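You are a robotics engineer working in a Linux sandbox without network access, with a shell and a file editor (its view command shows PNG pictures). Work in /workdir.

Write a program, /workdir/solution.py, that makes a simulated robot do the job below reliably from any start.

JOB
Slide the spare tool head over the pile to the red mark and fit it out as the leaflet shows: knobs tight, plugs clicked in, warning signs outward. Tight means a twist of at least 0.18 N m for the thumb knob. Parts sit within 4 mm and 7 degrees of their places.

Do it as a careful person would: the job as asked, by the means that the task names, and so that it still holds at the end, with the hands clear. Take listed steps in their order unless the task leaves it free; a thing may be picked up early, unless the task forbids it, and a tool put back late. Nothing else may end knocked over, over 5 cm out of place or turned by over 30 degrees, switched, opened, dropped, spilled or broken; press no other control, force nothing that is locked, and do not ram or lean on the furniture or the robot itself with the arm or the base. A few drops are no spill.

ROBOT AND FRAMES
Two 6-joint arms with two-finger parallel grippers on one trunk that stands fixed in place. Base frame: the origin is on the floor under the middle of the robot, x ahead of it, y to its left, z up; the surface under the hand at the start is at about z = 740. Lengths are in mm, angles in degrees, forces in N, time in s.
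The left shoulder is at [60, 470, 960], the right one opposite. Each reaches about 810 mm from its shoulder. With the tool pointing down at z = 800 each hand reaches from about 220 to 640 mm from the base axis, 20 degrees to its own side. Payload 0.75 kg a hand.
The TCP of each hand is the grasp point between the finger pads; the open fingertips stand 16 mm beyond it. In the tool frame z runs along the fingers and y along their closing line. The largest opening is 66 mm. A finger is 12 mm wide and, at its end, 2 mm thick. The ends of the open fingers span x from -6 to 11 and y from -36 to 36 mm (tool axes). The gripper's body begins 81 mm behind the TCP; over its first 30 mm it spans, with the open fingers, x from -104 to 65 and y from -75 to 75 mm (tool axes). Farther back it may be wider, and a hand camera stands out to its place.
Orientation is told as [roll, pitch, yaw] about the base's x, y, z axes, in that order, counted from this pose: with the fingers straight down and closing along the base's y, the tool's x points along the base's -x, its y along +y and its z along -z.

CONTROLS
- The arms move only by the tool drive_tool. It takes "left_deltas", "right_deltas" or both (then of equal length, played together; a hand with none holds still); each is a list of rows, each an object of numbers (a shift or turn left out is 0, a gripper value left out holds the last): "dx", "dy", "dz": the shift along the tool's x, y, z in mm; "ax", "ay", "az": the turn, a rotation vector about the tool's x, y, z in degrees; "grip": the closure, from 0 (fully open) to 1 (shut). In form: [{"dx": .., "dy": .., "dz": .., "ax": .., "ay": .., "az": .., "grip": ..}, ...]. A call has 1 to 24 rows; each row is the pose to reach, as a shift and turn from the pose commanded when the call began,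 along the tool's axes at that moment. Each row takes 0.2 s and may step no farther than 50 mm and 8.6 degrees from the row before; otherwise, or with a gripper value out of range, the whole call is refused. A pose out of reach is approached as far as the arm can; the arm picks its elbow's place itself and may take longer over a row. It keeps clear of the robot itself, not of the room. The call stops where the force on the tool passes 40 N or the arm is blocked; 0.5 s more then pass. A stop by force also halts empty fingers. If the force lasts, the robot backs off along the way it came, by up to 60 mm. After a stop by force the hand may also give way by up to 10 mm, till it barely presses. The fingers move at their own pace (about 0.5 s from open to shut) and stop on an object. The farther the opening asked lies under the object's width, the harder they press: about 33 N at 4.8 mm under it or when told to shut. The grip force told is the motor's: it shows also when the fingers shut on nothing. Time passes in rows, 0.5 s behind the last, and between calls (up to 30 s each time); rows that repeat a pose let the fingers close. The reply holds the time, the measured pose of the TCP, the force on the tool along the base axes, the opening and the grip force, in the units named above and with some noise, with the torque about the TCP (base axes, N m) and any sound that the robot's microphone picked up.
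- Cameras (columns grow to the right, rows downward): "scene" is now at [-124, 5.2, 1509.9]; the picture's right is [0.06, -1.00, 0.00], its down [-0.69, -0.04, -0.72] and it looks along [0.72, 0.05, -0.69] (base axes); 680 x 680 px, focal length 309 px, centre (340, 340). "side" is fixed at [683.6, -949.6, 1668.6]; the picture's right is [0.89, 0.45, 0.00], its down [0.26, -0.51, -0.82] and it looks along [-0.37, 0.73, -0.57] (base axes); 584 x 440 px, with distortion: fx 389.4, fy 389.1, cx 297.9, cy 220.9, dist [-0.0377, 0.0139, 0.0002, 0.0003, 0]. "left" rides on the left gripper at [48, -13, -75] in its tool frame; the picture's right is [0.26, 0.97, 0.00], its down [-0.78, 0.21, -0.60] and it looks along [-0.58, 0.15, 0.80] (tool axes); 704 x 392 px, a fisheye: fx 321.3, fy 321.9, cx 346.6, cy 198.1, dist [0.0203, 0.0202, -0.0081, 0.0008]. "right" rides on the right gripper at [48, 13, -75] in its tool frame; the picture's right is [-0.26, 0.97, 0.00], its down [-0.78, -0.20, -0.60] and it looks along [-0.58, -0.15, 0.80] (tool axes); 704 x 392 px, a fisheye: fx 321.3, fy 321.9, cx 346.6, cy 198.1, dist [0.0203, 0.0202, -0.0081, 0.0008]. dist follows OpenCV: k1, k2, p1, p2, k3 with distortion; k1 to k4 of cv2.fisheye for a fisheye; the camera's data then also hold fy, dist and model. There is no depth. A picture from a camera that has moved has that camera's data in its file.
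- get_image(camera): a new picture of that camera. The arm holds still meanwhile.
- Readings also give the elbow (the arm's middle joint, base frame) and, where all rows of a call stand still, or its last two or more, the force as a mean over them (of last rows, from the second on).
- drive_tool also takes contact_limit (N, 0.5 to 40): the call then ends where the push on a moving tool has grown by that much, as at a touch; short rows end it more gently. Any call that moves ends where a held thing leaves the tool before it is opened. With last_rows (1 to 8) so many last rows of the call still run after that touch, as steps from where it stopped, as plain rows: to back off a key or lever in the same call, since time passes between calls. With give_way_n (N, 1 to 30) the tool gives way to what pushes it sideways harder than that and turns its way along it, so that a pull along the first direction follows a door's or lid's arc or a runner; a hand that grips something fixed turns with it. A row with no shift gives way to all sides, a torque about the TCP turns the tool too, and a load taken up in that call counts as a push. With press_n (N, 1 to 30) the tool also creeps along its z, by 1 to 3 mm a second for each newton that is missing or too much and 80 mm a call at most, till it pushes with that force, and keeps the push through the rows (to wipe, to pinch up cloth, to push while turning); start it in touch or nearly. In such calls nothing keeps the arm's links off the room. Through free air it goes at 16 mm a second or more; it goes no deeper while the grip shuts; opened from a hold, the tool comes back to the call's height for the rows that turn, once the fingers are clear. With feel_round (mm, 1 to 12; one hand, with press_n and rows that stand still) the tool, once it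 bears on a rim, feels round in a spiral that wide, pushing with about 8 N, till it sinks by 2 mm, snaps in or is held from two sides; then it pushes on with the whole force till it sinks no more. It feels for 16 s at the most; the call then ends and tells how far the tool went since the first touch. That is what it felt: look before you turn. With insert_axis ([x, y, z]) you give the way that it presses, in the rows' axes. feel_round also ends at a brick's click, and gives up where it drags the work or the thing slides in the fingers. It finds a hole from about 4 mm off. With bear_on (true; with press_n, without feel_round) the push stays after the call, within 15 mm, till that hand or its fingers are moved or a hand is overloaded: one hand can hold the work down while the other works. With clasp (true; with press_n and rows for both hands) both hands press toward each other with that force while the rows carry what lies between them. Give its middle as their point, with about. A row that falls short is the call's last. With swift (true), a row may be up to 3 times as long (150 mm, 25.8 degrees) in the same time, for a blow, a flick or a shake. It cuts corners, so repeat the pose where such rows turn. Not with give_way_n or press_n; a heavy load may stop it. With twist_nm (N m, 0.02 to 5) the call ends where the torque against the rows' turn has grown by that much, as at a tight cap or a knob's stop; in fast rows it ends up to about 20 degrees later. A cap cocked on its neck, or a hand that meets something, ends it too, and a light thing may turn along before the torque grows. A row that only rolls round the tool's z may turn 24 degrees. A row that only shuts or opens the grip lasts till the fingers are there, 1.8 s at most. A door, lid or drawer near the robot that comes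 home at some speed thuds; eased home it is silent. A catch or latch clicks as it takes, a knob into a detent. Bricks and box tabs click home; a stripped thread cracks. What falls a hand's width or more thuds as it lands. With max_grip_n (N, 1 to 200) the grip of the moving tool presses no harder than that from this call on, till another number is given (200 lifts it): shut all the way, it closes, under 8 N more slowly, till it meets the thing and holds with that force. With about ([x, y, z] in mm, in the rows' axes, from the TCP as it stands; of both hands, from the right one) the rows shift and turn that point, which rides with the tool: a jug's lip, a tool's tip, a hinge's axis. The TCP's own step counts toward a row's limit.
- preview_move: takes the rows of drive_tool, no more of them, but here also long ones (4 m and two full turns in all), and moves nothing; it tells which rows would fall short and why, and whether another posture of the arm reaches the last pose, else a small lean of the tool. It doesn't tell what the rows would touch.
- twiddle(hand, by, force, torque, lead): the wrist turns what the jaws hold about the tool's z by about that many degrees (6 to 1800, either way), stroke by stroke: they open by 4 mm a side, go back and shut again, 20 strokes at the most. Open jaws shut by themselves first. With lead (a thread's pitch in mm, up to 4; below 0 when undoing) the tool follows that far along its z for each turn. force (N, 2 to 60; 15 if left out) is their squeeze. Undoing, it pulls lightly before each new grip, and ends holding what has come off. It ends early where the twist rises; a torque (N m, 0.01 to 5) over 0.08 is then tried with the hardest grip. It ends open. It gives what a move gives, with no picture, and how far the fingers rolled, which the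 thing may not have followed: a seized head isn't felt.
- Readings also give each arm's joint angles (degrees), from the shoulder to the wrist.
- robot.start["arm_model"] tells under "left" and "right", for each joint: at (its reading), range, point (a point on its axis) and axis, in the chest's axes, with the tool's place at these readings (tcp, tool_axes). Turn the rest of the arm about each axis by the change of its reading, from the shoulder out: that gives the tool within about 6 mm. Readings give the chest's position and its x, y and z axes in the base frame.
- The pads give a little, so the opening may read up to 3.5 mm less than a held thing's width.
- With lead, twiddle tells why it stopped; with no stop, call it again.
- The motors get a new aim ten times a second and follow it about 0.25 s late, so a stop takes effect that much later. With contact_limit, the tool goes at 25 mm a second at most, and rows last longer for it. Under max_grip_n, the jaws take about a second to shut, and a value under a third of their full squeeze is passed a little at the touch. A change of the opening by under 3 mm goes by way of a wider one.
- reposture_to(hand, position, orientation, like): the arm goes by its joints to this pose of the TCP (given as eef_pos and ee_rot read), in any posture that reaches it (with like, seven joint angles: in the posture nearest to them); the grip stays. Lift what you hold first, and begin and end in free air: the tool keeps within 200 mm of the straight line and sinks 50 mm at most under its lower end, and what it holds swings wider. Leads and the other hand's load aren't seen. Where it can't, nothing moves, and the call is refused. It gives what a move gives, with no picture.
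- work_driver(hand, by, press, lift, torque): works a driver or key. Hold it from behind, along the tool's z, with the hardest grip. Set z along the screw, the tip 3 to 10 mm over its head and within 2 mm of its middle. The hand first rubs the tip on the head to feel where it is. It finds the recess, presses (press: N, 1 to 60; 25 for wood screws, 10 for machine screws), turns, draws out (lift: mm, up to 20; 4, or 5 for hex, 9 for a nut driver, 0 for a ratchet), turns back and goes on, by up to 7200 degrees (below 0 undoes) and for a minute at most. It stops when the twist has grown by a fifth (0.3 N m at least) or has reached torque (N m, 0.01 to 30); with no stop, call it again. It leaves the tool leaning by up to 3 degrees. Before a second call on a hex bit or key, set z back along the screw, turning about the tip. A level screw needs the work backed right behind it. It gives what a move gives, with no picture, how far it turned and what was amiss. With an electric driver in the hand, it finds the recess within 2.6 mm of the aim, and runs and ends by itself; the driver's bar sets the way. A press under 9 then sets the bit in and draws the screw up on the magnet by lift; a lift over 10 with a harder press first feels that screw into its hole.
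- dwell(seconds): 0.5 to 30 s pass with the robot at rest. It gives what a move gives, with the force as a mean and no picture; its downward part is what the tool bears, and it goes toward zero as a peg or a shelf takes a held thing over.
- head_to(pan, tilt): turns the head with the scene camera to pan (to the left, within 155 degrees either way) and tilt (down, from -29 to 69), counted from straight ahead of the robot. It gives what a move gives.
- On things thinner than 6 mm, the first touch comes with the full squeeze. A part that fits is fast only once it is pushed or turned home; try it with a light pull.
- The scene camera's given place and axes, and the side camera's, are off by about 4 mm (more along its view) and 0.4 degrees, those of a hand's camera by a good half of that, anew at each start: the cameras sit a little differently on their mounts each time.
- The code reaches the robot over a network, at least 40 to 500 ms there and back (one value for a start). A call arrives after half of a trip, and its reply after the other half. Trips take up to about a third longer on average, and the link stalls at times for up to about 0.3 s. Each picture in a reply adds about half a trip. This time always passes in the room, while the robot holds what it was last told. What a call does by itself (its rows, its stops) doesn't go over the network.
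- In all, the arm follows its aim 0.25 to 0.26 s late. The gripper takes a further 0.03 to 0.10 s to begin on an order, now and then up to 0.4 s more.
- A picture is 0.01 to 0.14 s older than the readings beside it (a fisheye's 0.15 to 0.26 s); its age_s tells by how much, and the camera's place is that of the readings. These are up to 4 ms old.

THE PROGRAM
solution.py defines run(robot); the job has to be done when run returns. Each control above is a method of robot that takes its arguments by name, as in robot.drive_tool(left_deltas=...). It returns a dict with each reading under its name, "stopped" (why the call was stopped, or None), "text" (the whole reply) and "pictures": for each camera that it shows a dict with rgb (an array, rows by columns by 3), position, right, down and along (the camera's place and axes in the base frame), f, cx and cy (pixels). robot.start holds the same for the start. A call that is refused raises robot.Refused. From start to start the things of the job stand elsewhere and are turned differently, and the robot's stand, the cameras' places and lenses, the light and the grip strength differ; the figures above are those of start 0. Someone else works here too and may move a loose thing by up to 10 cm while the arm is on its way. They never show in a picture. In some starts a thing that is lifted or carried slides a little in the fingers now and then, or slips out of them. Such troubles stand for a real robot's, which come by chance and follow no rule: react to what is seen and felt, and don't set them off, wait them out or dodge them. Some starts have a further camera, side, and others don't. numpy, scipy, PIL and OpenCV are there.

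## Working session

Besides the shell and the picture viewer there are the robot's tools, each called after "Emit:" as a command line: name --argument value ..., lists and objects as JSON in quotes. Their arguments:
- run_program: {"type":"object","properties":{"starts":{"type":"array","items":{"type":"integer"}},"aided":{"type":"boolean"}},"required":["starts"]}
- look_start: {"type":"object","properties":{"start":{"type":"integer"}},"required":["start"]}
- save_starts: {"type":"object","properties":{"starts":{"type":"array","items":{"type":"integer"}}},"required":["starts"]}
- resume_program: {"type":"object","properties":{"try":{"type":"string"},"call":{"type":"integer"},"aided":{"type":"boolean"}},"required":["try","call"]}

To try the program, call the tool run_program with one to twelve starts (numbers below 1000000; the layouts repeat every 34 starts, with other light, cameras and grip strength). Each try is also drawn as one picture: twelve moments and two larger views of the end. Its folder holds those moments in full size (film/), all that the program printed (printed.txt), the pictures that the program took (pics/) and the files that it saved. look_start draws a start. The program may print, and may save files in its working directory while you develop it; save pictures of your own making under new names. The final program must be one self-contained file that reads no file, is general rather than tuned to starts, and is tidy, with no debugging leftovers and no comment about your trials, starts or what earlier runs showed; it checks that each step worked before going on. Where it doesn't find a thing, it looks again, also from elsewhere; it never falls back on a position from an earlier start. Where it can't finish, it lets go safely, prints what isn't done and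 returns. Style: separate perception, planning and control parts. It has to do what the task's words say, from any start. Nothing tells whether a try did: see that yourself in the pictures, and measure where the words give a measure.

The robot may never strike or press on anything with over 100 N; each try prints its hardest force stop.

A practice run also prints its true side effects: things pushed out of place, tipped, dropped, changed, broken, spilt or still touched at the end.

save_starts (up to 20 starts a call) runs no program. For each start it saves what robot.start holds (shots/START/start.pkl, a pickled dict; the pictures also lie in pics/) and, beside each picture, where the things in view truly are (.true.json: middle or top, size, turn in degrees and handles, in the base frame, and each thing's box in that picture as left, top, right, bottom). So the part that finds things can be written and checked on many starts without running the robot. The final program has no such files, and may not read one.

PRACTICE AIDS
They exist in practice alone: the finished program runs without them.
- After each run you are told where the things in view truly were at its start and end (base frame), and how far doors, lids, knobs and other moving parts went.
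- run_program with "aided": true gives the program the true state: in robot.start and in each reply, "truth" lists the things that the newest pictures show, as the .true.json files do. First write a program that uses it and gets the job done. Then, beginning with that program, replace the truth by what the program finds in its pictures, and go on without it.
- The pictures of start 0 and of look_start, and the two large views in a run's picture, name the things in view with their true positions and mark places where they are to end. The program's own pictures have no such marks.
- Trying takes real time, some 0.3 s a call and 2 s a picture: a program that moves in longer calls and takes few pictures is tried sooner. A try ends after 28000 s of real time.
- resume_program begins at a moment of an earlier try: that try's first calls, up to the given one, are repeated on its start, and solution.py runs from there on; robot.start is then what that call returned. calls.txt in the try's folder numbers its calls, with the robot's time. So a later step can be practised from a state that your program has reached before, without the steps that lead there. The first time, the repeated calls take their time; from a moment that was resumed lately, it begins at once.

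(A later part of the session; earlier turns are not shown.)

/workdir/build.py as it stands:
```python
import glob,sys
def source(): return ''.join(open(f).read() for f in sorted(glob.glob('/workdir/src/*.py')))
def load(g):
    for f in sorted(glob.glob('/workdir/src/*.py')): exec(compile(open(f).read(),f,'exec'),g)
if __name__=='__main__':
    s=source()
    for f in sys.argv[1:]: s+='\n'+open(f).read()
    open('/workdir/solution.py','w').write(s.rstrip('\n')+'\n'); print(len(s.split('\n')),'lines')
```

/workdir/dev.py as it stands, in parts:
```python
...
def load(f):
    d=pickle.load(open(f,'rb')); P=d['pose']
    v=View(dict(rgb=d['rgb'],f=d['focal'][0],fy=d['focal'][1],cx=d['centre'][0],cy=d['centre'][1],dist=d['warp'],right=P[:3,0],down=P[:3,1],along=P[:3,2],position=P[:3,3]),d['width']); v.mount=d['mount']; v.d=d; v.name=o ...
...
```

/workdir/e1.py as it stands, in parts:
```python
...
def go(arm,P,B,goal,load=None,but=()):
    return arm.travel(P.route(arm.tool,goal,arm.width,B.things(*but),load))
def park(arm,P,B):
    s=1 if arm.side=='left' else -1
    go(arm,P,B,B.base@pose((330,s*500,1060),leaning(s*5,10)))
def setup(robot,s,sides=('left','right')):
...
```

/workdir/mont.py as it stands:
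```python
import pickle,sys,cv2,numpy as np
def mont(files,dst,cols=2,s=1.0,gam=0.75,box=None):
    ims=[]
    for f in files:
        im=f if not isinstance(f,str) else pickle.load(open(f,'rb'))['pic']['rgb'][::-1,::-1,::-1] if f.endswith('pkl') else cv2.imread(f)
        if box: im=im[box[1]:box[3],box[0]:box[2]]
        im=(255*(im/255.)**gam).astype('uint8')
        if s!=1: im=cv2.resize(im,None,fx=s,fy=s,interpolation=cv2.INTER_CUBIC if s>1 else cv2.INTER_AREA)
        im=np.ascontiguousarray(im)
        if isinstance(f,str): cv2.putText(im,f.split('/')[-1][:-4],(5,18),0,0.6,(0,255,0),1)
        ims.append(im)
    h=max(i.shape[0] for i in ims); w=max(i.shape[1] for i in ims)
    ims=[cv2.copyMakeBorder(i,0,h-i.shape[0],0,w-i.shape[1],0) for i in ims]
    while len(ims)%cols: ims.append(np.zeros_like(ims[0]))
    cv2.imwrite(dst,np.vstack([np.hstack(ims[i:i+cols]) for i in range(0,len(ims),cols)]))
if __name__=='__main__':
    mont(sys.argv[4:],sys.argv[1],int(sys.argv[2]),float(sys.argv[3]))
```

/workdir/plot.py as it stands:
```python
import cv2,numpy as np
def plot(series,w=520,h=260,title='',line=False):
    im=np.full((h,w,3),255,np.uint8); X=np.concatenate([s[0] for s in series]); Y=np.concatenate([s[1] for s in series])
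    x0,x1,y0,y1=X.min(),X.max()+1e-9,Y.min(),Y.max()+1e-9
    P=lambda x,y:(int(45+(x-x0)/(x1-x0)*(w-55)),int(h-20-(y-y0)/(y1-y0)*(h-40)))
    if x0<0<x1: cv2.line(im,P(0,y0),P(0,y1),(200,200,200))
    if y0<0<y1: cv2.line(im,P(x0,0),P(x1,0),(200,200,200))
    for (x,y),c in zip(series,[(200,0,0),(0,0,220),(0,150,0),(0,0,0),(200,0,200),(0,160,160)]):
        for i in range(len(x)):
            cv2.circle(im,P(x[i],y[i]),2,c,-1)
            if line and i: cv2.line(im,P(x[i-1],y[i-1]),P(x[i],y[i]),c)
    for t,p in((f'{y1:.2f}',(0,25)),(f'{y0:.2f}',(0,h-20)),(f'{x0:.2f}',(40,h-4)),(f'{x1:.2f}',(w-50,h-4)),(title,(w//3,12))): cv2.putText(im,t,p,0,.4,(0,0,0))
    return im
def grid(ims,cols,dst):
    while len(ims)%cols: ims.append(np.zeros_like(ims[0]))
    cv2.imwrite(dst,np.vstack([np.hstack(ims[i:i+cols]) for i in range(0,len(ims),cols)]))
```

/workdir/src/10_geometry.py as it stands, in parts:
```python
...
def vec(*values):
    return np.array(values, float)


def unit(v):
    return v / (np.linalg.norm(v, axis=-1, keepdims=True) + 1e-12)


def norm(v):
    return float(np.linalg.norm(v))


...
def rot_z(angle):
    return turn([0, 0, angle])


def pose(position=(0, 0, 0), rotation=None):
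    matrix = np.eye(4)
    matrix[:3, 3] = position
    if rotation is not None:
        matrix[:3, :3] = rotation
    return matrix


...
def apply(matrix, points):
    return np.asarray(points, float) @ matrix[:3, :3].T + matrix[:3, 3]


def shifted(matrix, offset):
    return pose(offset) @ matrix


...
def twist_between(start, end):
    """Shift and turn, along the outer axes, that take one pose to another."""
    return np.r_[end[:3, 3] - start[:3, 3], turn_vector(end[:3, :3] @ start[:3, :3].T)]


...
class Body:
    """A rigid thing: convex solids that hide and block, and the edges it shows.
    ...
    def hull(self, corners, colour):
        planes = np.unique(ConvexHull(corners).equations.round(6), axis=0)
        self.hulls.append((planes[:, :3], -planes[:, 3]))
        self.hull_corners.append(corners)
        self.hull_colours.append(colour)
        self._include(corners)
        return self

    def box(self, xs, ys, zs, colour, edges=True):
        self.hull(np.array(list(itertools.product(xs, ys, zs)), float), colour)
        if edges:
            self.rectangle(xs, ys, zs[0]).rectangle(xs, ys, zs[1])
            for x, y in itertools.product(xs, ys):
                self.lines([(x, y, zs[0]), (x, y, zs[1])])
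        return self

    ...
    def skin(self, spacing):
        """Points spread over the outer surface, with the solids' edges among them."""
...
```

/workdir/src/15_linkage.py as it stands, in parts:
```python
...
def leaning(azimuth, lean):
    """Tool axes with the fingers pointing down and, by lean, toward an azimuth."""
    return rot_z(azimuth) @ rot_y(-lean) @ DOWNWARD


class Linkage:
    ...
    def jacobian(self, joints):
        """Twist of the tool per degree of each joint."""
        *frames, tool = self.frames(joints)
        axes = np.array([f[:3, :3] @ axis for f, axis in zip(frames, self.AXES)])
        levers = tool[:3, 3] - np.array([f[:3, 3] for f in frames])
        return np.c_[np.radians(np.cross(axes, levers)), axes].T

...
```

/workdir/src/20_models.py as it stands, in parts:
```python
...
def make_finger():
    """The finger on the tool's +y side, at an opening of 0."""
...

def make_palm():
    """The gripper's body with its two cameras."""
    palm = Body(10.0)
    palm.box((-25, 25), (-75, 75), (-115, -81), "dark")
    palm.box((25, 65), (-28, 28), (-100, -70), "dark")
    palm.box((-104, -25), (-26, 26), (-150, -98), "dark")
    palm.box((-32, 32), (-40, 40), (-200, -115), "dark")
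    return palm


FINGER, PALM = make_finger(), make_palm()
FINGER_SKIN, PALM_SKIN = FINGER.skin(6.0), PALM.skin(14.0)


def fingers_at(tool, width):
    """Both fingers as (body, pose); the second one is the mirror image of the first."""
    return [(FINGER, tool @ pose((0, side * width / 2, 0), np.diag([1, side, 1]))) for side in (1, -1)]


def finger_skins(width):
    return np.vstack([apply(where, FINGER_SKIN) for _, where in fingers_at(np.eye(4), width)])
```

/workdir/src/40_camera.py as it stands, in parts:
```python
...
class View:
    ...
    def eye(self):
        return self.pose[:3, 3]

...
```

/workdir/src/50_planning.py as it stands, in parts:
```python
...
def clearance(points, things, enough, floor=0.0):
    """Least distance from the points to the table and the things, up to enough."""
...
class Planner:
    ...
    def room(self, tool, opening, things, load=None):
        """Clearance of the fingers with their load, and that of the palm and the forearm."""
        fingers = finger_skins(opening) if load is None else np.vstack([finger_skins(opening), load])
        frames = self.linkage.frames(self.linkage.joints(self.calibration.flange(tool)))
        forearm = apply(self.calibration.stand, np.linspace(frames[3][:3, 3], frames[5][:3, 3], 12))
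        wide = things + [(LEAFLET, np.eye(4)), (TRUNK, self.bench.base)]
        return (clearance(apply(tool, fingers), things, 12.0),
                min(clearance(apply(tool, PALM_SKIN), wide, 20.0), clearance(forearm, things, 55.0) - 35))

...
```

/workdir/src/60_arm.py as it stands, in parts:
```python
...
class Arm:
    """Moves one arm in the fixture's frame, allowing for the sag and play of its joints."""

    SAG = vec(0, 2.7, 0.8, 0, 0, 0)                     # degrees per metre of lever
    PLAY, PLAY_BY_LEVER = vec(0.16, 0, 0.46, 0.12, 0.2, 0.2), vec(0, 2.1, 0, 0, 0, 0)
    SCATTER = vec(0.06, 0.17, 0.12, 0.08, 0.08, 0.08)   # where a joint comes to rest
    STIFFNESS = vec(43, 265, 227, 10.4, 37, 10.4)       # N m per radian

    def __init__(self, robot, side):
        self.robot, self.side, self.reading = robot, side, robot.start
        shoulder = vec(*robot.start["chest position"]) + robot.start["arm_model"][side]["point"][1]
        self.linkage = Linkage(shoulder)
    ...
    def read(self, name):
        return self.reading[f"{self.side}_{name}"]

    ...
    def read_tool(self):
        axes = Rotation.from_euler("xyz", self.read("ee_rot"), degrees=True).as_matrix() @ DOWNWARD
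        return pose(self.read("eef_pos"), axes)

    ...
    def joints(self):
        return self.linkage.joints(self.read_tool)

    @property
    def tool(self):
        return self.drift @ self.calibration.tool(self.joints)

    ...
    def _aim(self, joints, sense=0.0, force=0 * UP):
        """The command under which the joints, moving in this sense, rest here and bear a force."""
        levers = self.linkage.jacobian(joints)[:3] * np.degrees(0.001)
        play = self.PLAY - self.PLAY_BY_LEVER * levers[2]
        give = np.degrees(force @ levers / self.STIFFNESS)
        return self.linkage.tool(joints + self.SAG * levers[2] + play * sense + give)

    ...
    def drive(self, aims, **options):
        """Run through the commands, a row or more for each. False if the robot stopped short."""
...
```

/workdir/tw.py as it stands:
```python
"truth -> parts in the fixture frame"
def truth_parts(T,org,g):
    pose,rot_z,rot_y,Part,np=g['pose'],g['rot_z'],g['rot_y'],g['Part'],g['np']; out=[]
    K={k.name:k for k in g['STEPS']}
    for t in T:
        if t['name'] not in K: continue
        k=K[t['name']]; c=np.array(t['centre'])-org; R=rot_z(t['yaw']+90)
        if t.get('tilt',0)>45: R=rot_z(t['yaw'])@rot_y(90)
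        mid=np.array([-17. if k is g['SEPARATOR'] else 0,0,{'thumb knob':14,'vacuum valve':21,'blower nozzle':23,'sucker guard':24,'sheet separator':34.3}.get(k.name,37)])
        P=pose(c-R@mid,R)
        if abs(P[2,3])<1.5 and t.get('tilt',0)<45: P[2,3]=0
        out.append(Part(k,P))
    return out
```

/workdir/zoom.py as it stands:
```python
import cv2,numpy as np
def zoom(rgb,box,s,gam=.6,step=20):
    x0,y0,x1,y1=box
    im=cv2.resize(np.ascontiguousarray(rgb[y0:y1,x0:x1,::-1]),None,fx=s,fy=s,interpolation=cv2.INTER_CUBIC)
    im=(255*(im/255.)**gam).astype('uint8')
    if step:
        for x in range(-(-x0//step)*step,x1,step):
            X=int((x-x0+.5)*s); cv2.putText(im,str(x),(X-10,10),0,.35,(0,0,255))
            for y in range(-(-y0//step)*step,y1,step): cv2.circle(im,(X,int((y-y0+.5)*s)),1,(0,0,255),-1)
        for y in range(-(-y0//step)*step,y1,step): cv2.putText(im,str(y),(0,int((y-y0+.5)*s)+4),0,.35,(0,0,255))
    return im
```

View /workdir/v/a.png

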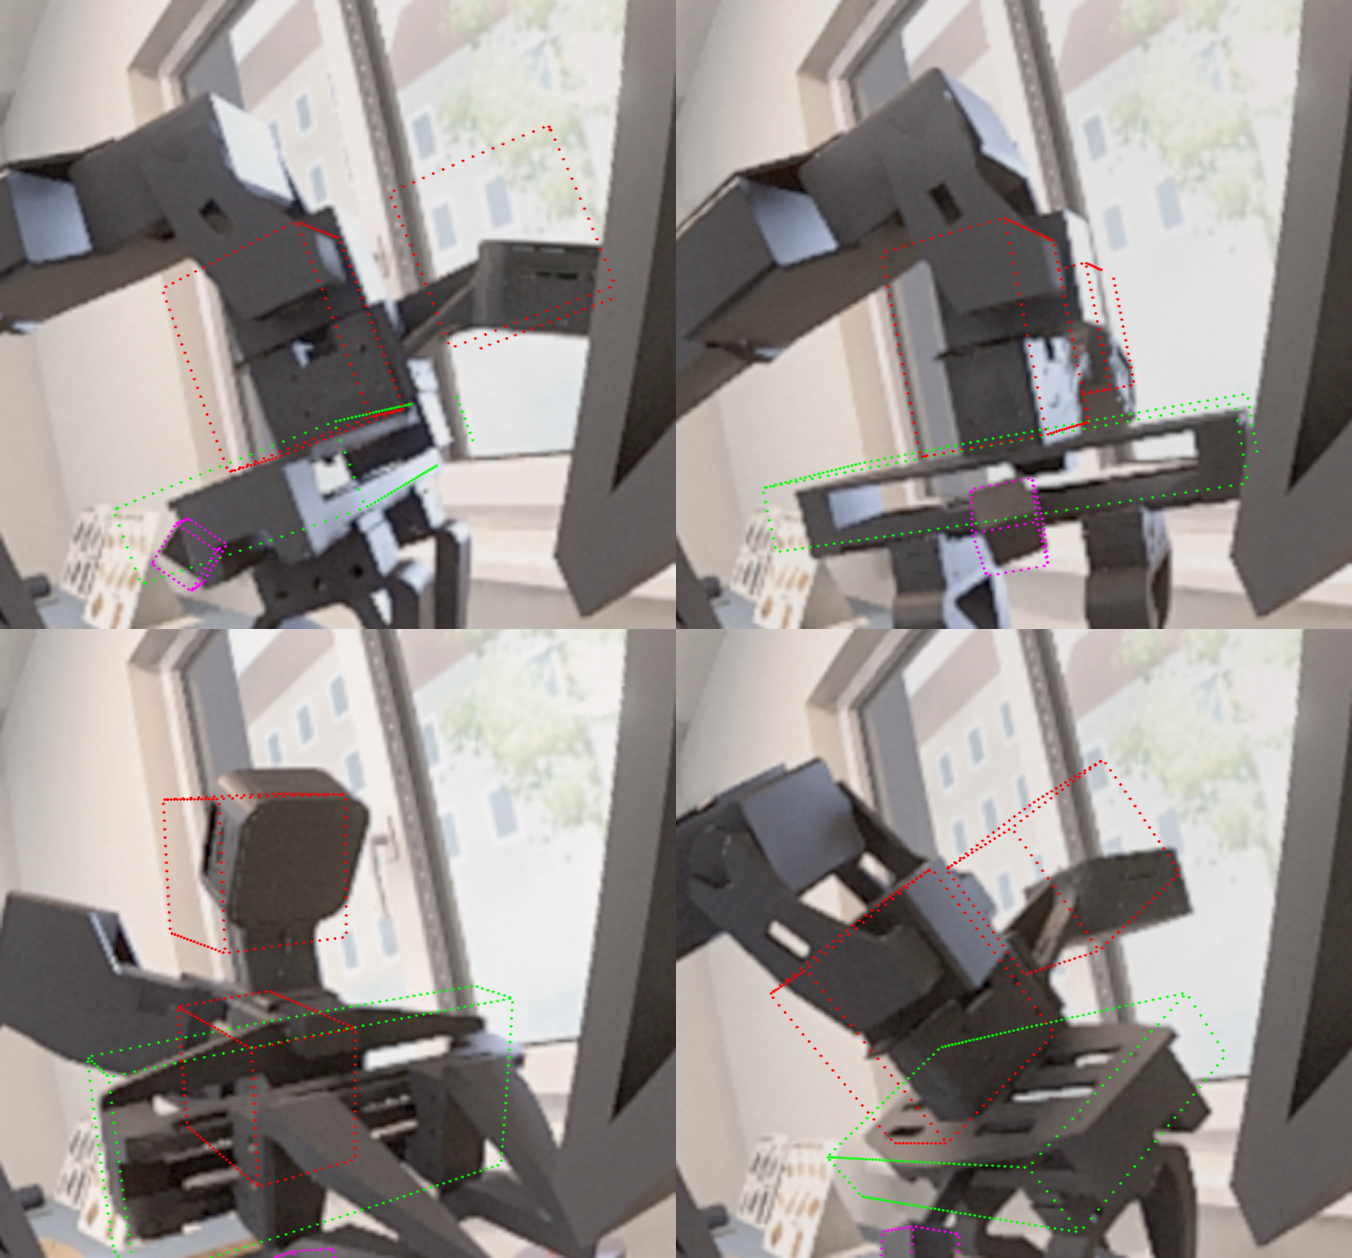

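```bash
cd /workdir && python - <<'E'
p='src/20_models.py'; s=open(p).read()
a=s.index('def make_palm'); b=s.index('def fingers_at')
s=s[:a]+'''def make_palm():
    """The left gripper's body with its two cameras; the right one is its mirror image."""
    palm = Body(10.0)
    palm.hull(vec(*[(x, side * y, z) for x, y in ((21, 75), (-27, 75), (-37, 20))
                    for side in (1, -1) for z in (-101, -80)]), "dark")
    palm.hull(vec(*[(x, y, z) for x, z in ((20, -100), (42, -79), (55, -69), (65, -83), (52, -94))
                    for y in (-25, -4)]), "dark")
    palm.hull(vec(*[(x, y, z) for x, z in ((-30, -112), (-64, -117), (-103, -101), (-112, -123),
                                           (-70, -143), (-30, -130)) for y in (-22, 22)]), "dark")
    palm.box((-32, 20), (-22, 22), (-150, -101), "dark").box((-26, 26), (-27, 27), (-215, -150), "dark")
    return palm


FINGER = make_finger()
FINGER_SKIN = FINGER.skin(6.0)
PALM_SKINS = {"left": make_palm().skin(11.0)}
PALM_SKINS["right"] = PALM_SKINS["left"] * (1, -1, 1)


'''+s[b:]
open(p,'w').write(s)
p='src/50_planning.py'; s=open(p).read()
s=s.replace("min(clearance(apply(tool, PALM_SKIN), wide, 20.0), clearance(forearm, things, 55.0) - 35))","min(clearance(apply(tool, PALM_SKINS[self.side]), wide, 20.0),\n                    clearance(forearm, things, 50.0) - 30))")
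open(p,'w').write(s)
E
cat > e2.py <<'E'
def run(robot):
    B,A,P,org=setup(robot,10,())
    rng=np.random.default_rng(0); out=[]
    for side,sg in(('left',1),('right',-1)):
        a=A[side]; G=pose((-20,sg*20,230),leaning(-sg*45,20)); go(a,P[side],B,G)
        for j,play in((0,.16),(4,.2),(2,.46),(1,1.2),(3,.12)):
            for i in range(26):
                q=a.joints; T0=a.read_tool; J=a.linkage.jacobian(q); lev=norm(J[:3,j]); s=1 if (i//2)%2 else -1
                u=s*max(play*.4,play+rng.uniform(-1.5,2.5)/max(lev,3)); d=np.zeros(6); d[j]=u
                a.drive([a._aim(q+d)]*3+[a._aim(q)])
                out.append((side,j,u,q,J,twist_between(T0,a.read_tool),a.linkage.joints(a.command)-q))
        park(a,P[side],B)
    pickle.dump(out,open('pulse.pkl','wb'))
E
python build.py e1.py e2.py
```

```text
1308 lines
```

Emit:
run_program --starts '[10]'

```text
start 10: the program ran to its end; ended at 460 s after 270 calls; force stops 0; side effects: none; picture: runs/012_start10/film.png
truly, at the start (base frame, mm): lifting sucker middle [322.0, 340.0, 777.0], turned 90.0 degrees; forwarding sucker middle [534.0, 221.0, 777.0], turned 113.0 degrees; sheet separator middle [514.0, -511.0, 774.0], turned 38.0 degrees; rear guide middle [495.0, -290.0, 777.0], turned -90.0 degrees; lifting sucker middle [332.0, 148.0, 777.0], turned -138.0 degrees; forwarding sucker middle [455.0, 494.0, 777.0], turned 134.0 degrees; sheet separator middle [333.0, -161.0, 774.0], turned -176.0 degrees; rear guide middle [495.0, -380.0, 777.0], turned -90.0 degrees; sucker guard middle [565.0, -335.0, 764.0], turned -90.0 degrees; blower nozzle middle [291.0, 268.0, 763.0], turned -2.0 degrees; thumb knob middle [640.0, -373.0, 754.0], turned -20.0 degrees; blower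 nozzle middle [391.0, 182.0, 763.0], turned -4.0 degrees; thumb knob middle [396.0, -297.0, 754.0], turned 36.0 degrees; vacuum valve middle [330.0, -21.0, 761.0], turned -146.0 degrees; spare tool head middle [489.0, 21.0, 836.0], slid to 0.0 (shut 0.0, open 40.0)
truly, at the end (base frame, mm): lifting sucker middle [322.0, 340.0, 777.0], turned 90.0 degrees; forwarding sucker middle [534.0, 221.0, 777.0], turned 113.0 degrees; sheet separator middle [514.0, -511.0, 774.0], turned 38.0 degrees; rear guide middle [495.0, -290.0, 777.0], turned -90.0 degrees; lifting sucker middle [332.0, 148.0, 777.0], turned -138.0 degrees; forwarding sucker middle [455.0, 494.0, 777.0], turned 134.0 degrees; sheet separator middle [333.0, -161.0, 774.0], turned -176.0 degrees; rear guide middle [495.0, -380.0, 777.0], turned -90.0 degrees; sucker guard middle [565.0, -335.0, 764.0], turned -90.0 degrees; blower nozzle middle [291.0, 268.0, 763.0], turned -2.0 degrees; thumb knob middle [640.0, -373.0, 754.0], turned -20.0 degrees; blower nozzle middle [391.0, 182.0, 763.0], turned -4.0 degrees; thumb knob middle [396.0, -297.0, 754.0], turned 36.0 degrees; vacuum valve middle [330.0, -21.0, 761.0], turned -146.0 degrees
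truly, parts that move: spare tool head slides from 0 (shut) to 40 (open) mm: 0 at the start, 0 to 0 on the way, 0 at the end
```

```bash
cd /workdir && python - <<'E'
from dev import *
from plot import *
D=pickle.load(open('runs/012_start10/pulse.pkl','rb')); ims=[]
for j in(0,4,2,1,3):
    S=[];S2=[]
    for side in('left','right'):
        R=[d for d in D if d[0]==side and d[1]==j]; u=np.array([d[2] for d in R]); 
        e=[d[4][:3,j] for d in R]; lev=norm(e[0])
        al=np.array([d[5][:3]@unit(x) for d,x in zip(R,e)]); off=np.array([norm(d[5][:3]-a*unit(x)) for d,x,a in zip(R,e,al)])
        S.append((u*lev,al)); print(side,j,'lev',round(lev,1),'off-axis rms',off.std().round(2),off.mean().round(2))
    ims.append(plot(S,title=f'joint {j}: moved mm vs pulse mm'))
R=[d for d in D if d[0]=='left']; ims.append(plot([(np.arange(len(R)),np.array([d[5][k] for d in R])) for k in range(3)],title='xyz'))
grid(ims,3,'v/a.png')
for d in D[:8]+D[26:34]: print(d[1],round(d[2],2),d[5],np.linalg.solve(d[4],d[5]))
E
```

```text
left 0 lev 10.3 off-axis rms 0.74 0.81
right 0 lev 10.9 off-axis rms 1.44 1.59
left 4 lev 3.5 off-axis rms 0.56 0.65
right 4 lev 3.5 off-axis rms 0.85 1.0
left 2 lev 7.2 off-axis rms 0.27 0.56
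right 2 lev 7.0 off-axis rms 0.39 0.64
left 1 lev 9.7 off-axis rms 0.41 0.63
right 1 lev 10.4 off-axis rms 0.44 0.74
left 3 lev 3.3 off-axis rms 0.22 0.26
right 3 lev 3.4 off-axis rms 0.62 0.52
0 -0.26 [-1.7  -0.4  -1.4   0.01  0.27  0.03] [-0.1  -0.06  0.32 -0.15 -0.07 -0.14]
0 -0.12 [-0.3  0.4 -2.5  0.   0.   0. ] [ 0.01 -0.11  0.67 -0.   -0.56  0.  ]
0 0.06 [-0.1  0.2 -2.1  0.   0.   0. ] [ 0.01 -0.03  0.46 -0.   -0.43  0.  ]
0 0.06 [-0.1 -0.3 -2.   0.   0.   0. ] [-0.03  0.06  0.27  0.01 -0.33 -0.04]
0 -0.33 [-1.4   0.   -0.1   0.01  0.27 -0.27] [-0.01 -0.09  0.13 -0.29  0.15  0.29]
0 -0.37 [-1.6  -1.2  -0.3  -0.06  0.2  -0.27] [-0.12  0.02 -0.01 -0.25  0.08  0.17]
0 0.25 [-0.3   0.4  -0.2   0.    0.14  0.07] [ 0.03 -0.04  0.09 -0.09  0.05 -0.03]
0 0.3 [ 0.6   1.2  -0.6   0.07  0.07 -0.  ] [ 0.14 -0.03  0.14 -0.05 -0.01  0.15]
4 -0.91 [ 0.7  -0.7  -0.3  -0.21 -0.21  0.  ] [ 0.    0.01  0.1   0.   -0.41  0.01]
4 -0.9 [-0.5   0.7  -0.1   0.14  0.14 -0.  ] [ 0.01 -0.05  0.06 -0.01  0.19  0.01]
4 0.56 [-1.7   2.   -1.5   0.64  0.49 -0.07] [-0.01  0.02  0.08  0.07  0.7   0.05]
4 0.52 [-0.8   1.6  -0.3   0.49  0.21 -0.04] [-0.   -0.02 -0.02  0.18  0.54  0.01]
4 -0.56 [-0.5   0.5  -1.8   0.07  0.07  0.  ] [-0.   -0.05  0.42 -0.   -0.27  0.  ]
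4 -0.22 [-0.4   1.4  -1.5   0.35  0.21  0.03] [ 0.04  0.04  0.14  0.09  0.22 -0.  ]
4 0.08 [-0.5   0.    0.3   0.    0.14 -0.03] [-0.   -0.01 -0.05 -0.11  0.17  0.04]
4 0.6 [-1.3   1.2  -0.2   0.36  0.35  0.  ] [-0.01 -0.03 -0.    0.    0.53 -0.02]
```

View /workdir/v/a.png

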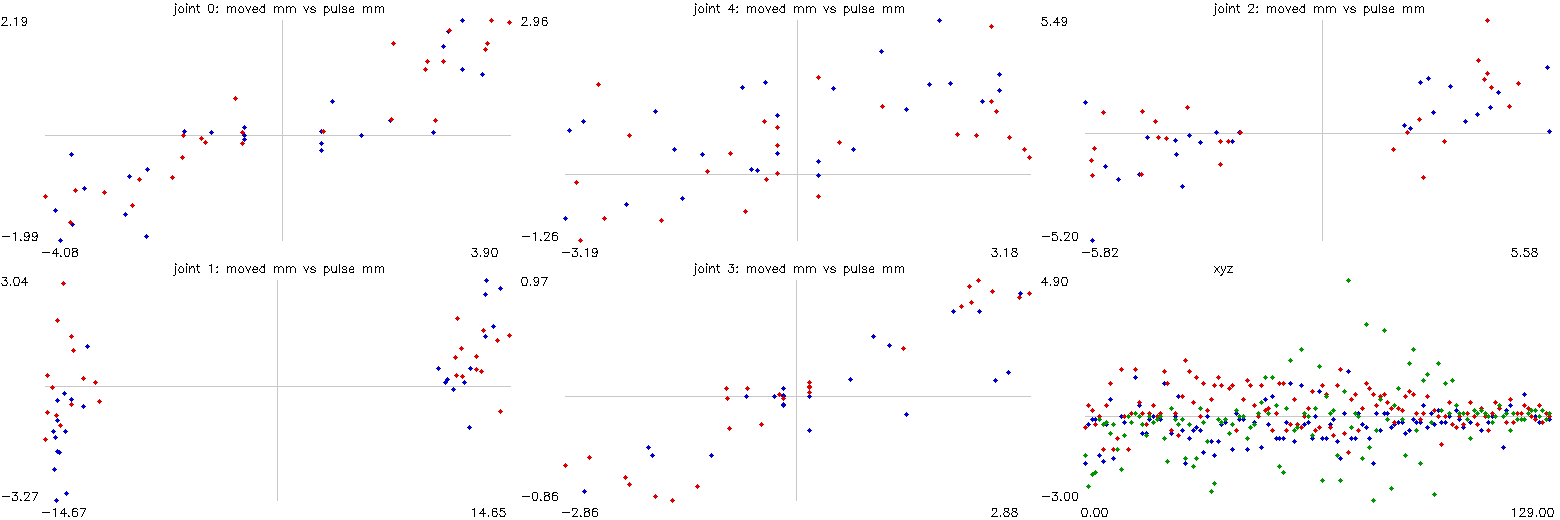

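```bash
cd /workdir && cat > e2.py <<'E'
def run(robot):
    B,A,P,org=setup(robot,10,())
    out=[]
    a=A['left']; G=pose((-20,20,230),leaning(-45,20)); go(a,P['left'],B,G)
    q0=a.linkage.joints(a.command)
    def step(tag,d,n=2):
        a.drive([a.linkage.tool(q0+d)]*n); out.append((tag,d.copy(),a.joints-q0,a.read_tool[:3,3],a.reading['time_s'],a.read('wrist_force')))
    z=np.zeros(6); e=np.eye(6)
    for i in range(8): step('still',z)
    for i in range(14): step('tiny',e[5]*.001*(i%2))
    for i in list(range(0,24))+list(range(24,-1,-2)): step('waist',e[0]*.03*i)
    for i in list(range(0,20))+list(range(20,-20,-2)): step('pitch',e[4]*.07*i)
    for i in range(16): step('ab',e[0]*.8*(i%2),3)
    for i in list(range(0,30)): step('shoulder',e[1]*.08*i)
    pickle.dump(out,open('pulse.pkl','wb'))
E
python build.py e1.py e2.py
```

```text
1310 lines
```

Emit:
run_program --starts '[10]' --aided true

```text
start 10: the program ran to its end; ended at 192 s after 149 calls; force stops 0; side effects: none; picture: runs/013_start10/film.png
truly, at the start (base frame, mm): lifting sucker middle [322.0, 340.0, 777.0], turned 90.0 degrees; forwarding sucker middle [534.0, 221.0, 777.0], turned 113.0 degrees; sheet separator middle [514.0, -511.0, 774.0], turned 38.0 degrees; rear guide middle [495.0, -290.0, 777.0], turned -90.0 degrees; lifting sucker middle [332.0, 148.0, 777.0], turned -138.0 degrees; forwarding sucker middle [455.0, 494.0, 777.0], turned 134.0 degrees; sheet separator middle [333.0, -161.0, 774.0], turned -176.0 degrees; rear guide middle [495.0, -380.0, 777.0], turned -90.0 degrees; sucker guard middle [565.0, -335.0, 764.0], turned -90.0 degrees; blower nozzle middle [291.0, 268.0, 763.0], turned -2.0 degrees; thumb knob middle [640.0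, -373.0, 754.0], turned -20.0 degrees; blower nozzle middle [391.0, 182.0, 763.0], turned -4.0 degrees; thumb knob middle [396.0, -297.0, 754.0], turned 36.0 degrees; vacuum valve middle [330.0, -21.0, 761.0], turned -146.0 degrees; spare tool head middle [489.0, 21.0, 836.0], slid to 0.0 (shut 0.0, open 40.0)
truly, at the end (base frame, mm): lifting sucker middle [322.0, 340.0, 777.0], turned 90.0 degrees; forwarding sucker middle [534.0, 221.0, 777.0], turned 113.0 degrees; sheet separator middle [514.0, -511.0, 774.0], turned 38.0 degrees; rear guide middle [495.0, -290.0, 777.0], turned -90.0 degrees; lifting sucker middle [332.0, 148.0, 777.0], turned -138.0 degrees; forwarding sucker middle [455.0, 494.0, 777.0], turned 134.0 degrees; sheet separator middle [333.0, -161.0, 774.0], turned -176.0 degrees; rear guide middle [495.0, -380.0, 777.0], turned -90.0 degrees; sucker guard middle [565.0, -335.0, 764.0], turned -90.0 degrees; blower nozzle middle [291.0, 268.0, 763.0], turned -2.0 degrees; thumb knob middle [640.0, -373.0, 754.0], turned -20.0 degrees; blower nozzle middle [391.0, 182.0, 763.0], turned -4.0 degrees; thumb knob middle [396.0, -297.0, 754.0], turned 36.0 degrees; vacuum valve middle [330.0, -21.0, 761.0], turned -146.0 degrees; spare tool head middle [489.0, 21.0, 836.0], slid to 0.0 (shut 0.0, open 40.0); leaflet middle [746.0, -43.0, 873.0], turned -100.0 degrees
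truly, parts that move: spare tool head slides from 0 (shut) to 40 (open) mm: 0 at the start, 0 to 0 on the way, 0 at the end
```

```bash
cd /workdir && python - <<'E'
from dev import *
from plot import *
D=pickle.load(open('runs/013_start10/pulse.pkl','rb')); ims=[]
n=np.arange(len(D)); U=np.array([d[1] for d in D]); Q=np.array([d[2] for d in D])
for j in range(6): ims.append(plot([(n,U[:,j]),(n,Q[:,j])],w=760,h=250,title=f'joint {j}',line=True))
grid(ims,2,'v/a.png')
E
```

```text
(no output)
```

View /workdir/v/a.png

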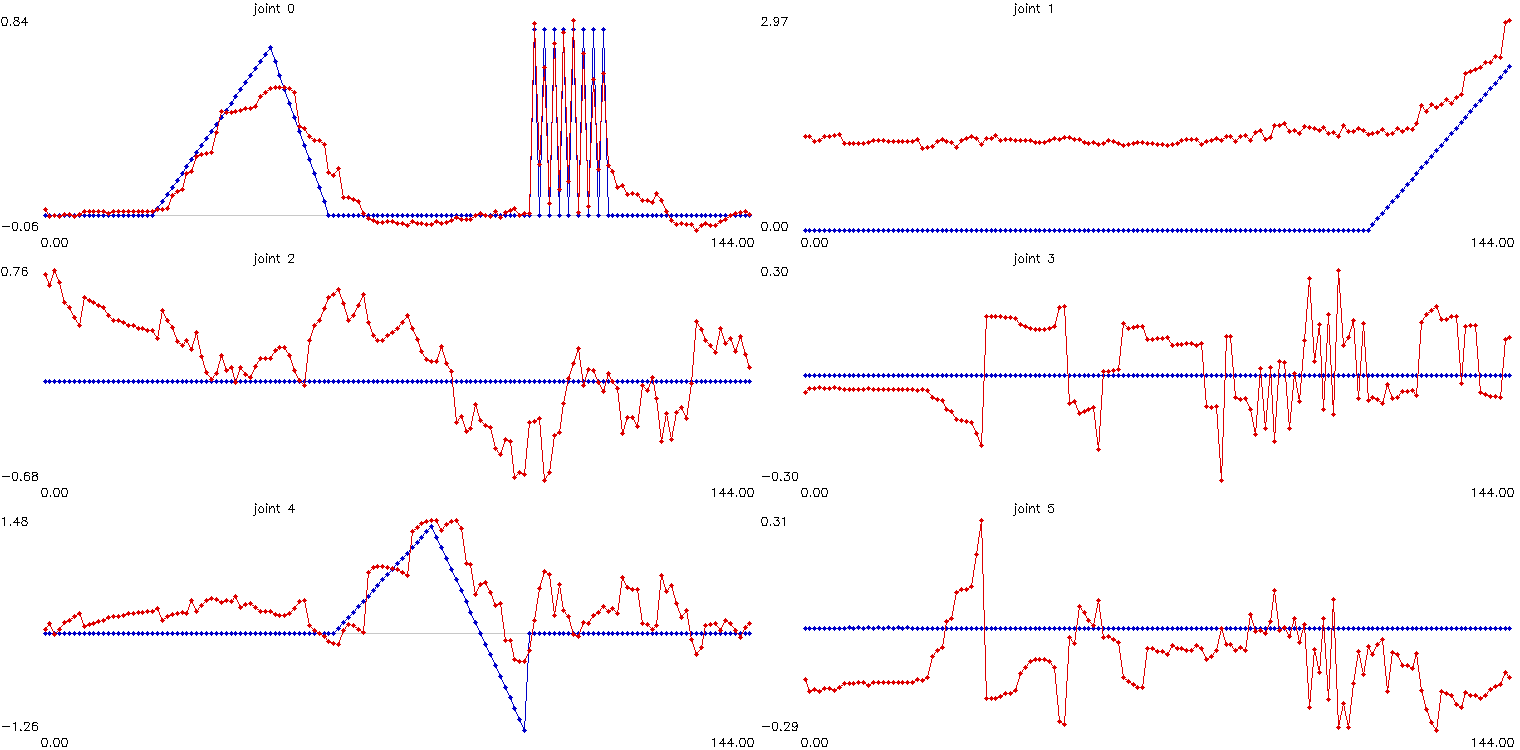

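View /workdir/v/a.png

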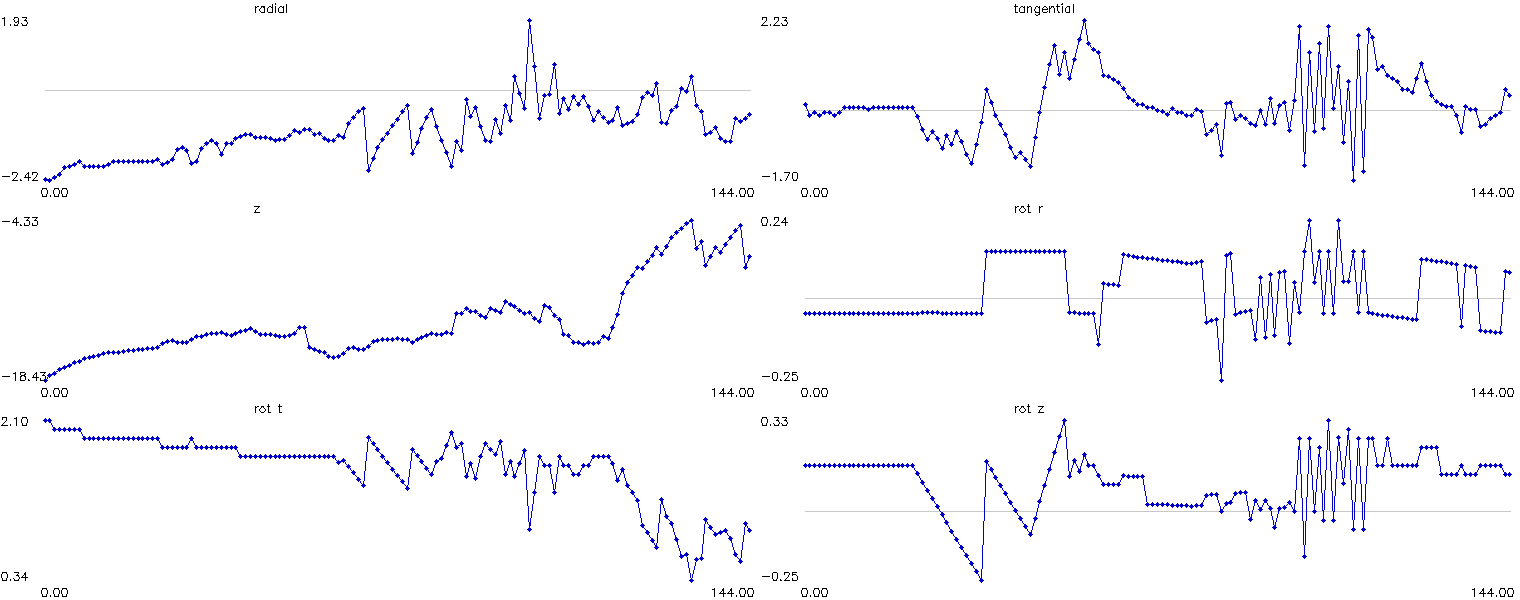

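```bash
cd /workdir && python - <<'E'
p='src/60_arm.py'; s=open(p).read()
s=s.replace('''        return self.linkage.joints(self.read_tool)
''','''        """The joint angles as read, sharpened by the finer reading of the tool's pose."""
        joints = np.delete(self.read("joint angles"), 2) * self.SENSES
        weights = vec(0.4, 0.4, 0.4, 1, 1, 1)
        slope = self.linkage.jacobian(joints) * weights[:, None]
        miss = twist_between(self.linkage.tool(joints), self.read_tool) * weights
        return joints + np.linalg.solve(slope.T @ slope + np.eye(6), slope.T @ miss)
''')
s=s.replace("    SAG = vec","    SENSES = vec(-1, 1, 1, -1, 1, -1)                   # of the readings, against the linkage's\n    SAG = vec")
open(p,'w').write(s)
E
cat > e2.py <<'E'
def run(robot):
    B,A,P,org=setup(robot,10,())
    out=[]
    a=A['left']; G=pose((-20,20,230),leaning(-45,20)); go(a,P['left'],B,G)
    print(a.joints-a.linkage.joints(a.read_tool),a.joints,a.read('joint angles'))
    q0=a.linkage.joints(a.command); e=np.eye(6); z=np.zeros(6)
    def step(tag,d,n=2):
        a.drive([a.linkage.tool(q0+d+e[5]*1.3)]+[a.linkage.tool(q0+d)]*n); out.append((tag,d.copy(),a.joints-q0,a.read_tool[:3,3],a.reading['time_s'],a.read('wrist_force')))
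    for i in range(4): step('still',z)
    for j,s,n in((0,.04,14),(4,.06,14),(3,.06,12),(2,.1,14),(1,.2,12)):
        for i in list(range(0,n))+list(range(n,-n//2,-1))+[0]: step(j,e[j]*s*i)
    pickle.dump(out,open('pulse.pkl','wb'))
E
python build.py e1.py e2.py
```

```text
1313 lines
```

Emit:
run_program --starts '[10]' --aided true

```text
start 10: the program ran to its end; ended at 259 s after 178 calls; force stops 0; side effects: none; picture: runs/014_start10/film.png
truly, at the start (base frame, mm): lifting sucker middle [322.0, 340.0, 777.0], turned 90.0 degrees; forwarding sucker middle [534.0, 221.0, 777.0], turned 113.0 degrees; sheet separator middle [514.0, -511.0, 774.0], turned 38.0 degrees; rear guide middle [495.0, -290.0, 777.0], turned -90.0 degrees; lifting sucker middle [332.0, 148.0, 777.0], turned -138.0 degrees; forwarding sucker middle [455.0, 494.0, 777.0], turned 134.0 degrees; sheet separator middle [333.0, -161.0, 774.0], turned -176.0 degrees; rear guide middle [495.0, -380.0, 777.0], turned -90.0 degrees; sucker guard middle [565.0, -335.0, 764.0], turned -90.0 degrees; blower nozzle middle [291.0, 268.0, 763.0], turned -2.0 degrees; thumb knob middle [640.0, -373.0, 754.0], turned -20.0 degrees; blower nozzle middle [391.0, 182.0, 763.0], turned -4.0 degrees; thumb knob middle [396.0, -297.0, 754.0], turned 36.0 degrees; vacuum valve middle [330.0, -21.0, 761.0], turned -146.0 degrees; spare tool head middle [489.0, 21.0, 836.0], slid to 0.0 (shut 0.0, open 40.0)
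truly, at the end (base frame, mm): lifting sucker middle [322.0, 340.0, 777.0], turned 90.0 degrees; forwarding sucker middle [534.0, 221.0, 777.0], turned 113.0 degrees; sheet separator middle [514.0, -511.0, 774.0], turned 38.0 degrees; rear guide middle [495.0, -290.0, 777.0], turned -90.0 degrees; lifting sucker middle [332.0, 148.0, 777.0], turned -138.0 degrees; forwarding sucker middle [455.0, 494.0, 777.0], turned 134.0 degrees; sheet separator middle [333.0, -161.0, 774.0], turned -176.0 degrees; rear guide middle [495.0, -380.0, 777.0], turned -90.0 degrees; sucker guard middle [565.0, -335.0, 764.0], turned -90.0 degrees; blower nozzle middle [291.0, 268.0, 763.0], turned -2.0 degrees; thumb knob middle [640.0, -373.0, 754.0], turned -20.0 degrees; blower nozzle middle [391.0, 182.0, 763.0], turned -4.0 degrees; thumb knob middle [396.0, -297.0, 754.0], turned 36.0 degrees; vacuum valve middle [330.0, -21.0, 761.0], turned -146.0 degrees; spare tool head middle [489.0, 21.0, 836.0], slid to 0.0 (shut 0.0, open 40.0); leaflet middle [746.0, -43.0, 873.0], turned -100.0 degrees
truly, parts that move: spare tool head slides from 0 (shut) to 40 (open) mm: 0 at the start, 0 to 0 on the way, 0 at the end
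[-0.01  0.07 -0.13  0.01  0.11  0.01] [-46.44  36.23  55.51   0.5   68.41  -1.72] [46.5, 36.3, 0.0, 55.5, -0.5, 68.4, 1.7]
```

```bash
cd /workdir && cat runs/014_start10/printed.txt; python - <<'E'
from dev import *
from plot import *
D=pickle.load(open('runs/014_start10/pulse.pkl','rb')); ims=[]
n=np.arange(len(D)); U=np.array([d[1] for d in D]); Q=np.array([d[2] for d in D])
for j in range(6): ims.append(plot([(n,U[:,j]),(n,Q[:,j])],w=760,h=230,title=f'joint {j}',line=True))
grid(ims,2,'v/a.png')
E
```

```text
[-0.01  0.07 -0.13  0.01  0.11  0.01] [-46.44  36.23  55.51   0.5   68.41  -1.72] [46.5, 36.3, 0.0, 55.5, -0.5, 68.4, 1.7]
```

View /workdir/v/a.png

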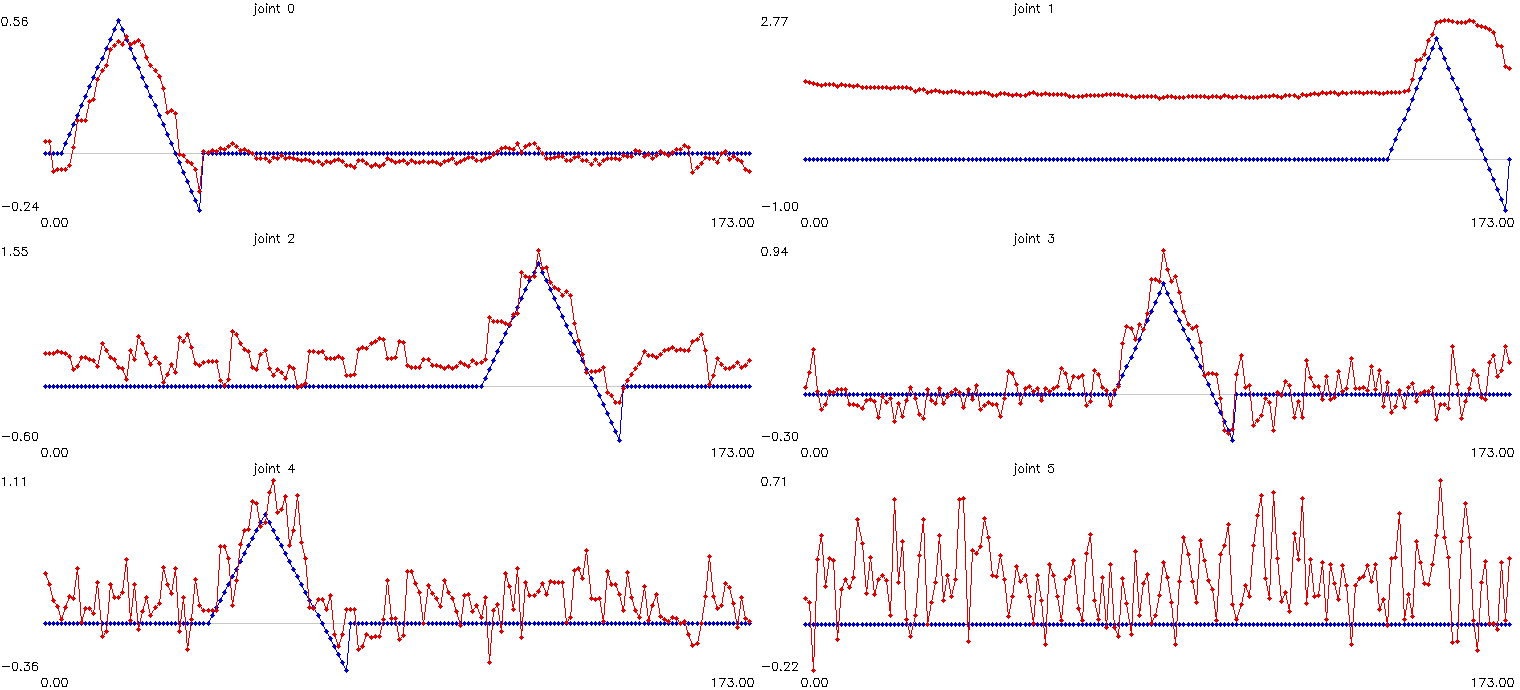

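```bash
cd /workdir && cat runs/011_start10/pics/*left.json | head -c 900; cat > e2.py <<'E'
def run(robot):
    B,A,P,org=setup(robot,10,())
    out=[]
    a=A['left']; G=pose((-20,20,230),leaning(-45,20)); go(a,P['left'],B,G)
    C0=a.command.copy(); R=rot_z(-45); T0=a.read_tool; e=np.eye(3); q0=a.joints
    def step(tag,d,n=3):
        a.drive([shifted(C0,R@d)]*n); w=twist_between(T0,a.read_tool); out.append((tag,d.copy(),np.r_[w[:3]@R,w[3:]@R],np.delete(a.read('joint angles'),2),a.reading['time_s']))
    for j,s in((0,4),(1,4),(2,-25),(2,-45)):
        for i in range(12): step('ab',e[j]*s*(i%2))
    for j,s,n in((0,.5,12),(1,.4,10),(2,-2,14)):
        for i in list(range(0,n))+list(range(n,-n//2,-1))+[0]: step(j,e[j]*s*i,2)
    pickle.dump(out,open('pulse.pkl','wb'))
E
python build.py e1.py e2.py
```

```text
{"position": [276.7, 133.2, 1077.4], "right": [-0.2559, 0.9667, 0.0096], "down": [0.7798, 0.2005, 0.5931], "along": [0.5714, 0.1593, -0.8051], "f": 321.3, "cx": 346.6, "cy": 198.1, "fy": 321.9, "dist": [0.0203, 0.0202, -0.0081, 0.0008], "model": "fisheye", "age_s": 0.244}{"position": [350.6, 112.2, 1038.3], "right": [0.5223, 0.8525, -0.0206], "down": [0.648, -0.381, 0.6595], "along": [0.5544, -0.3579, -0.7514], "f": 321.3, "cx": 346.6, "cy": 198.1, "fy": 321.9, "dist": [0.0203, 0.0202, -0.0081, 0.0008], "model": "fisheye", "age_s": 0.235}{"position": [350.0, 91.0, 1024.1], "right": [-0.1722, 0.9849, 0.0188], "down": [0.8056, 0.1298, 0.5781], "along": [0.5669, 0.1146, -0.8157], "f": 321.3, "cx": 346.6, "cy": 198.1, "fy": 321.9, "dist": [0.0203, 0.0202, -0.0081, 0.0008], "model": "fisheye", "age_s": 0.233}{"position": [445.0, 137.5, 998.3], "right": [0.9236, 0.3658, -0.1146], "down": [0.301313 lines
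```

Emit:
run_program --starts '[10]' --aided true

```text
start 10: the program ran to its end; ended at 193 s after 145 calls; force stops 0; side effects: none; picture: runs/015_start10/film.png
truly, at the start (base frame, mm): lifting sucker middle [322.0, 340.0, 777.0], turned 90.0 degrees; forwarding sucker middle [534.0, 221.0, 777.0], turned 113.0 degrees; sheet separator middle [514.0, -511.0, 774.0], turned 38.0 degrees; rear guide middle [495.0, -290.0, 777.0], turned -90.0 degrees; lifting sucker middle [332.0, 148.0, 777.0], turned -138.0 degrees; forwarding sucker middle [455.0, 494.0, 777.0], turned 134.0 degrees; sheet separator middle [333.0, -161.0, 774.0], turned -176.0 degrees; rear guide middle [495.0, -380.0, 777.0], turned -90.0 degrees; sucker guard middle [565.0, -335.0, 764.0], turned -90.0 degrees; blower nozzle middle [291.0, 268.0, 763.0], turned -2.0 degrees; thumb knob middle [640.0, -373.0, 754.0], turned -20.0 degrees; blower nozzle middle [391.0, 182.0, 763.0], turned -4.0 degrees; thumb knob middle [396.0, -297.0, 754.0], turned 36.0 degrees; vacuum valve middle [330.0, -21.0, 761.0], turned -146.0 degrees; spare tool head middle [489.0, 21.0, 836.0], slid to 0.0 (shut 0.0, open 40.0)
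truly, at the end (base frame, mm): lifting sucker middle [322.0, 340.0, 777.0], turned 90.0 degrees; forwarding sucker middle [534.0, 221.0, 777.0], turned 113.0 degrees; sheet separator middle [514.0, -511.0, 774.0], turned 38.0 degrees; rear guide middle [495.0, -290.0, 777.0], turned -90.0 degrees; lifting sucker middle [332.0, 148.0, 777.0], turned -138.0 degrees; forwarding sucker middle [455.0, 494.0, 777.0], turned 134.0 degrees; sheet separator middle [333.0, -161.0, 774.0], turned -176.0 degrees; rear guide middle [495.0, -380.0, 777.0], turned -90.0 degrees; sucker guard middle [565.0, -335.0, 764.0], turned -90.0 degrees; blower nozzle middle [291.0, 268.0, 763.0], turned -2.0 degrees; thumb knob middle [640.0, -373.0, 754.0], turned -20.0 degrees; blower nozzle middle [391.0, 182.0, 763.0], turned -4.0 degrees; thumb knob middle [396.0, -297.0, 754.0], turned 36.0 degrees; vacuum valve middle [330.0, -21.0, 761.0], turned -146.0 degrees; spare tool head middle [489.0, 21.0, 836.0], slid to 0.0 (shut 0.0, open 40.0); leaflet middle [746.0, -43.0, 873.0], turned -100.0 degrees
truly, parts that move: spare tool head slides from 0 (shut) to 40 (open) mm: 0 at the start, 0 to 0 on the way, 0 at the end
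```

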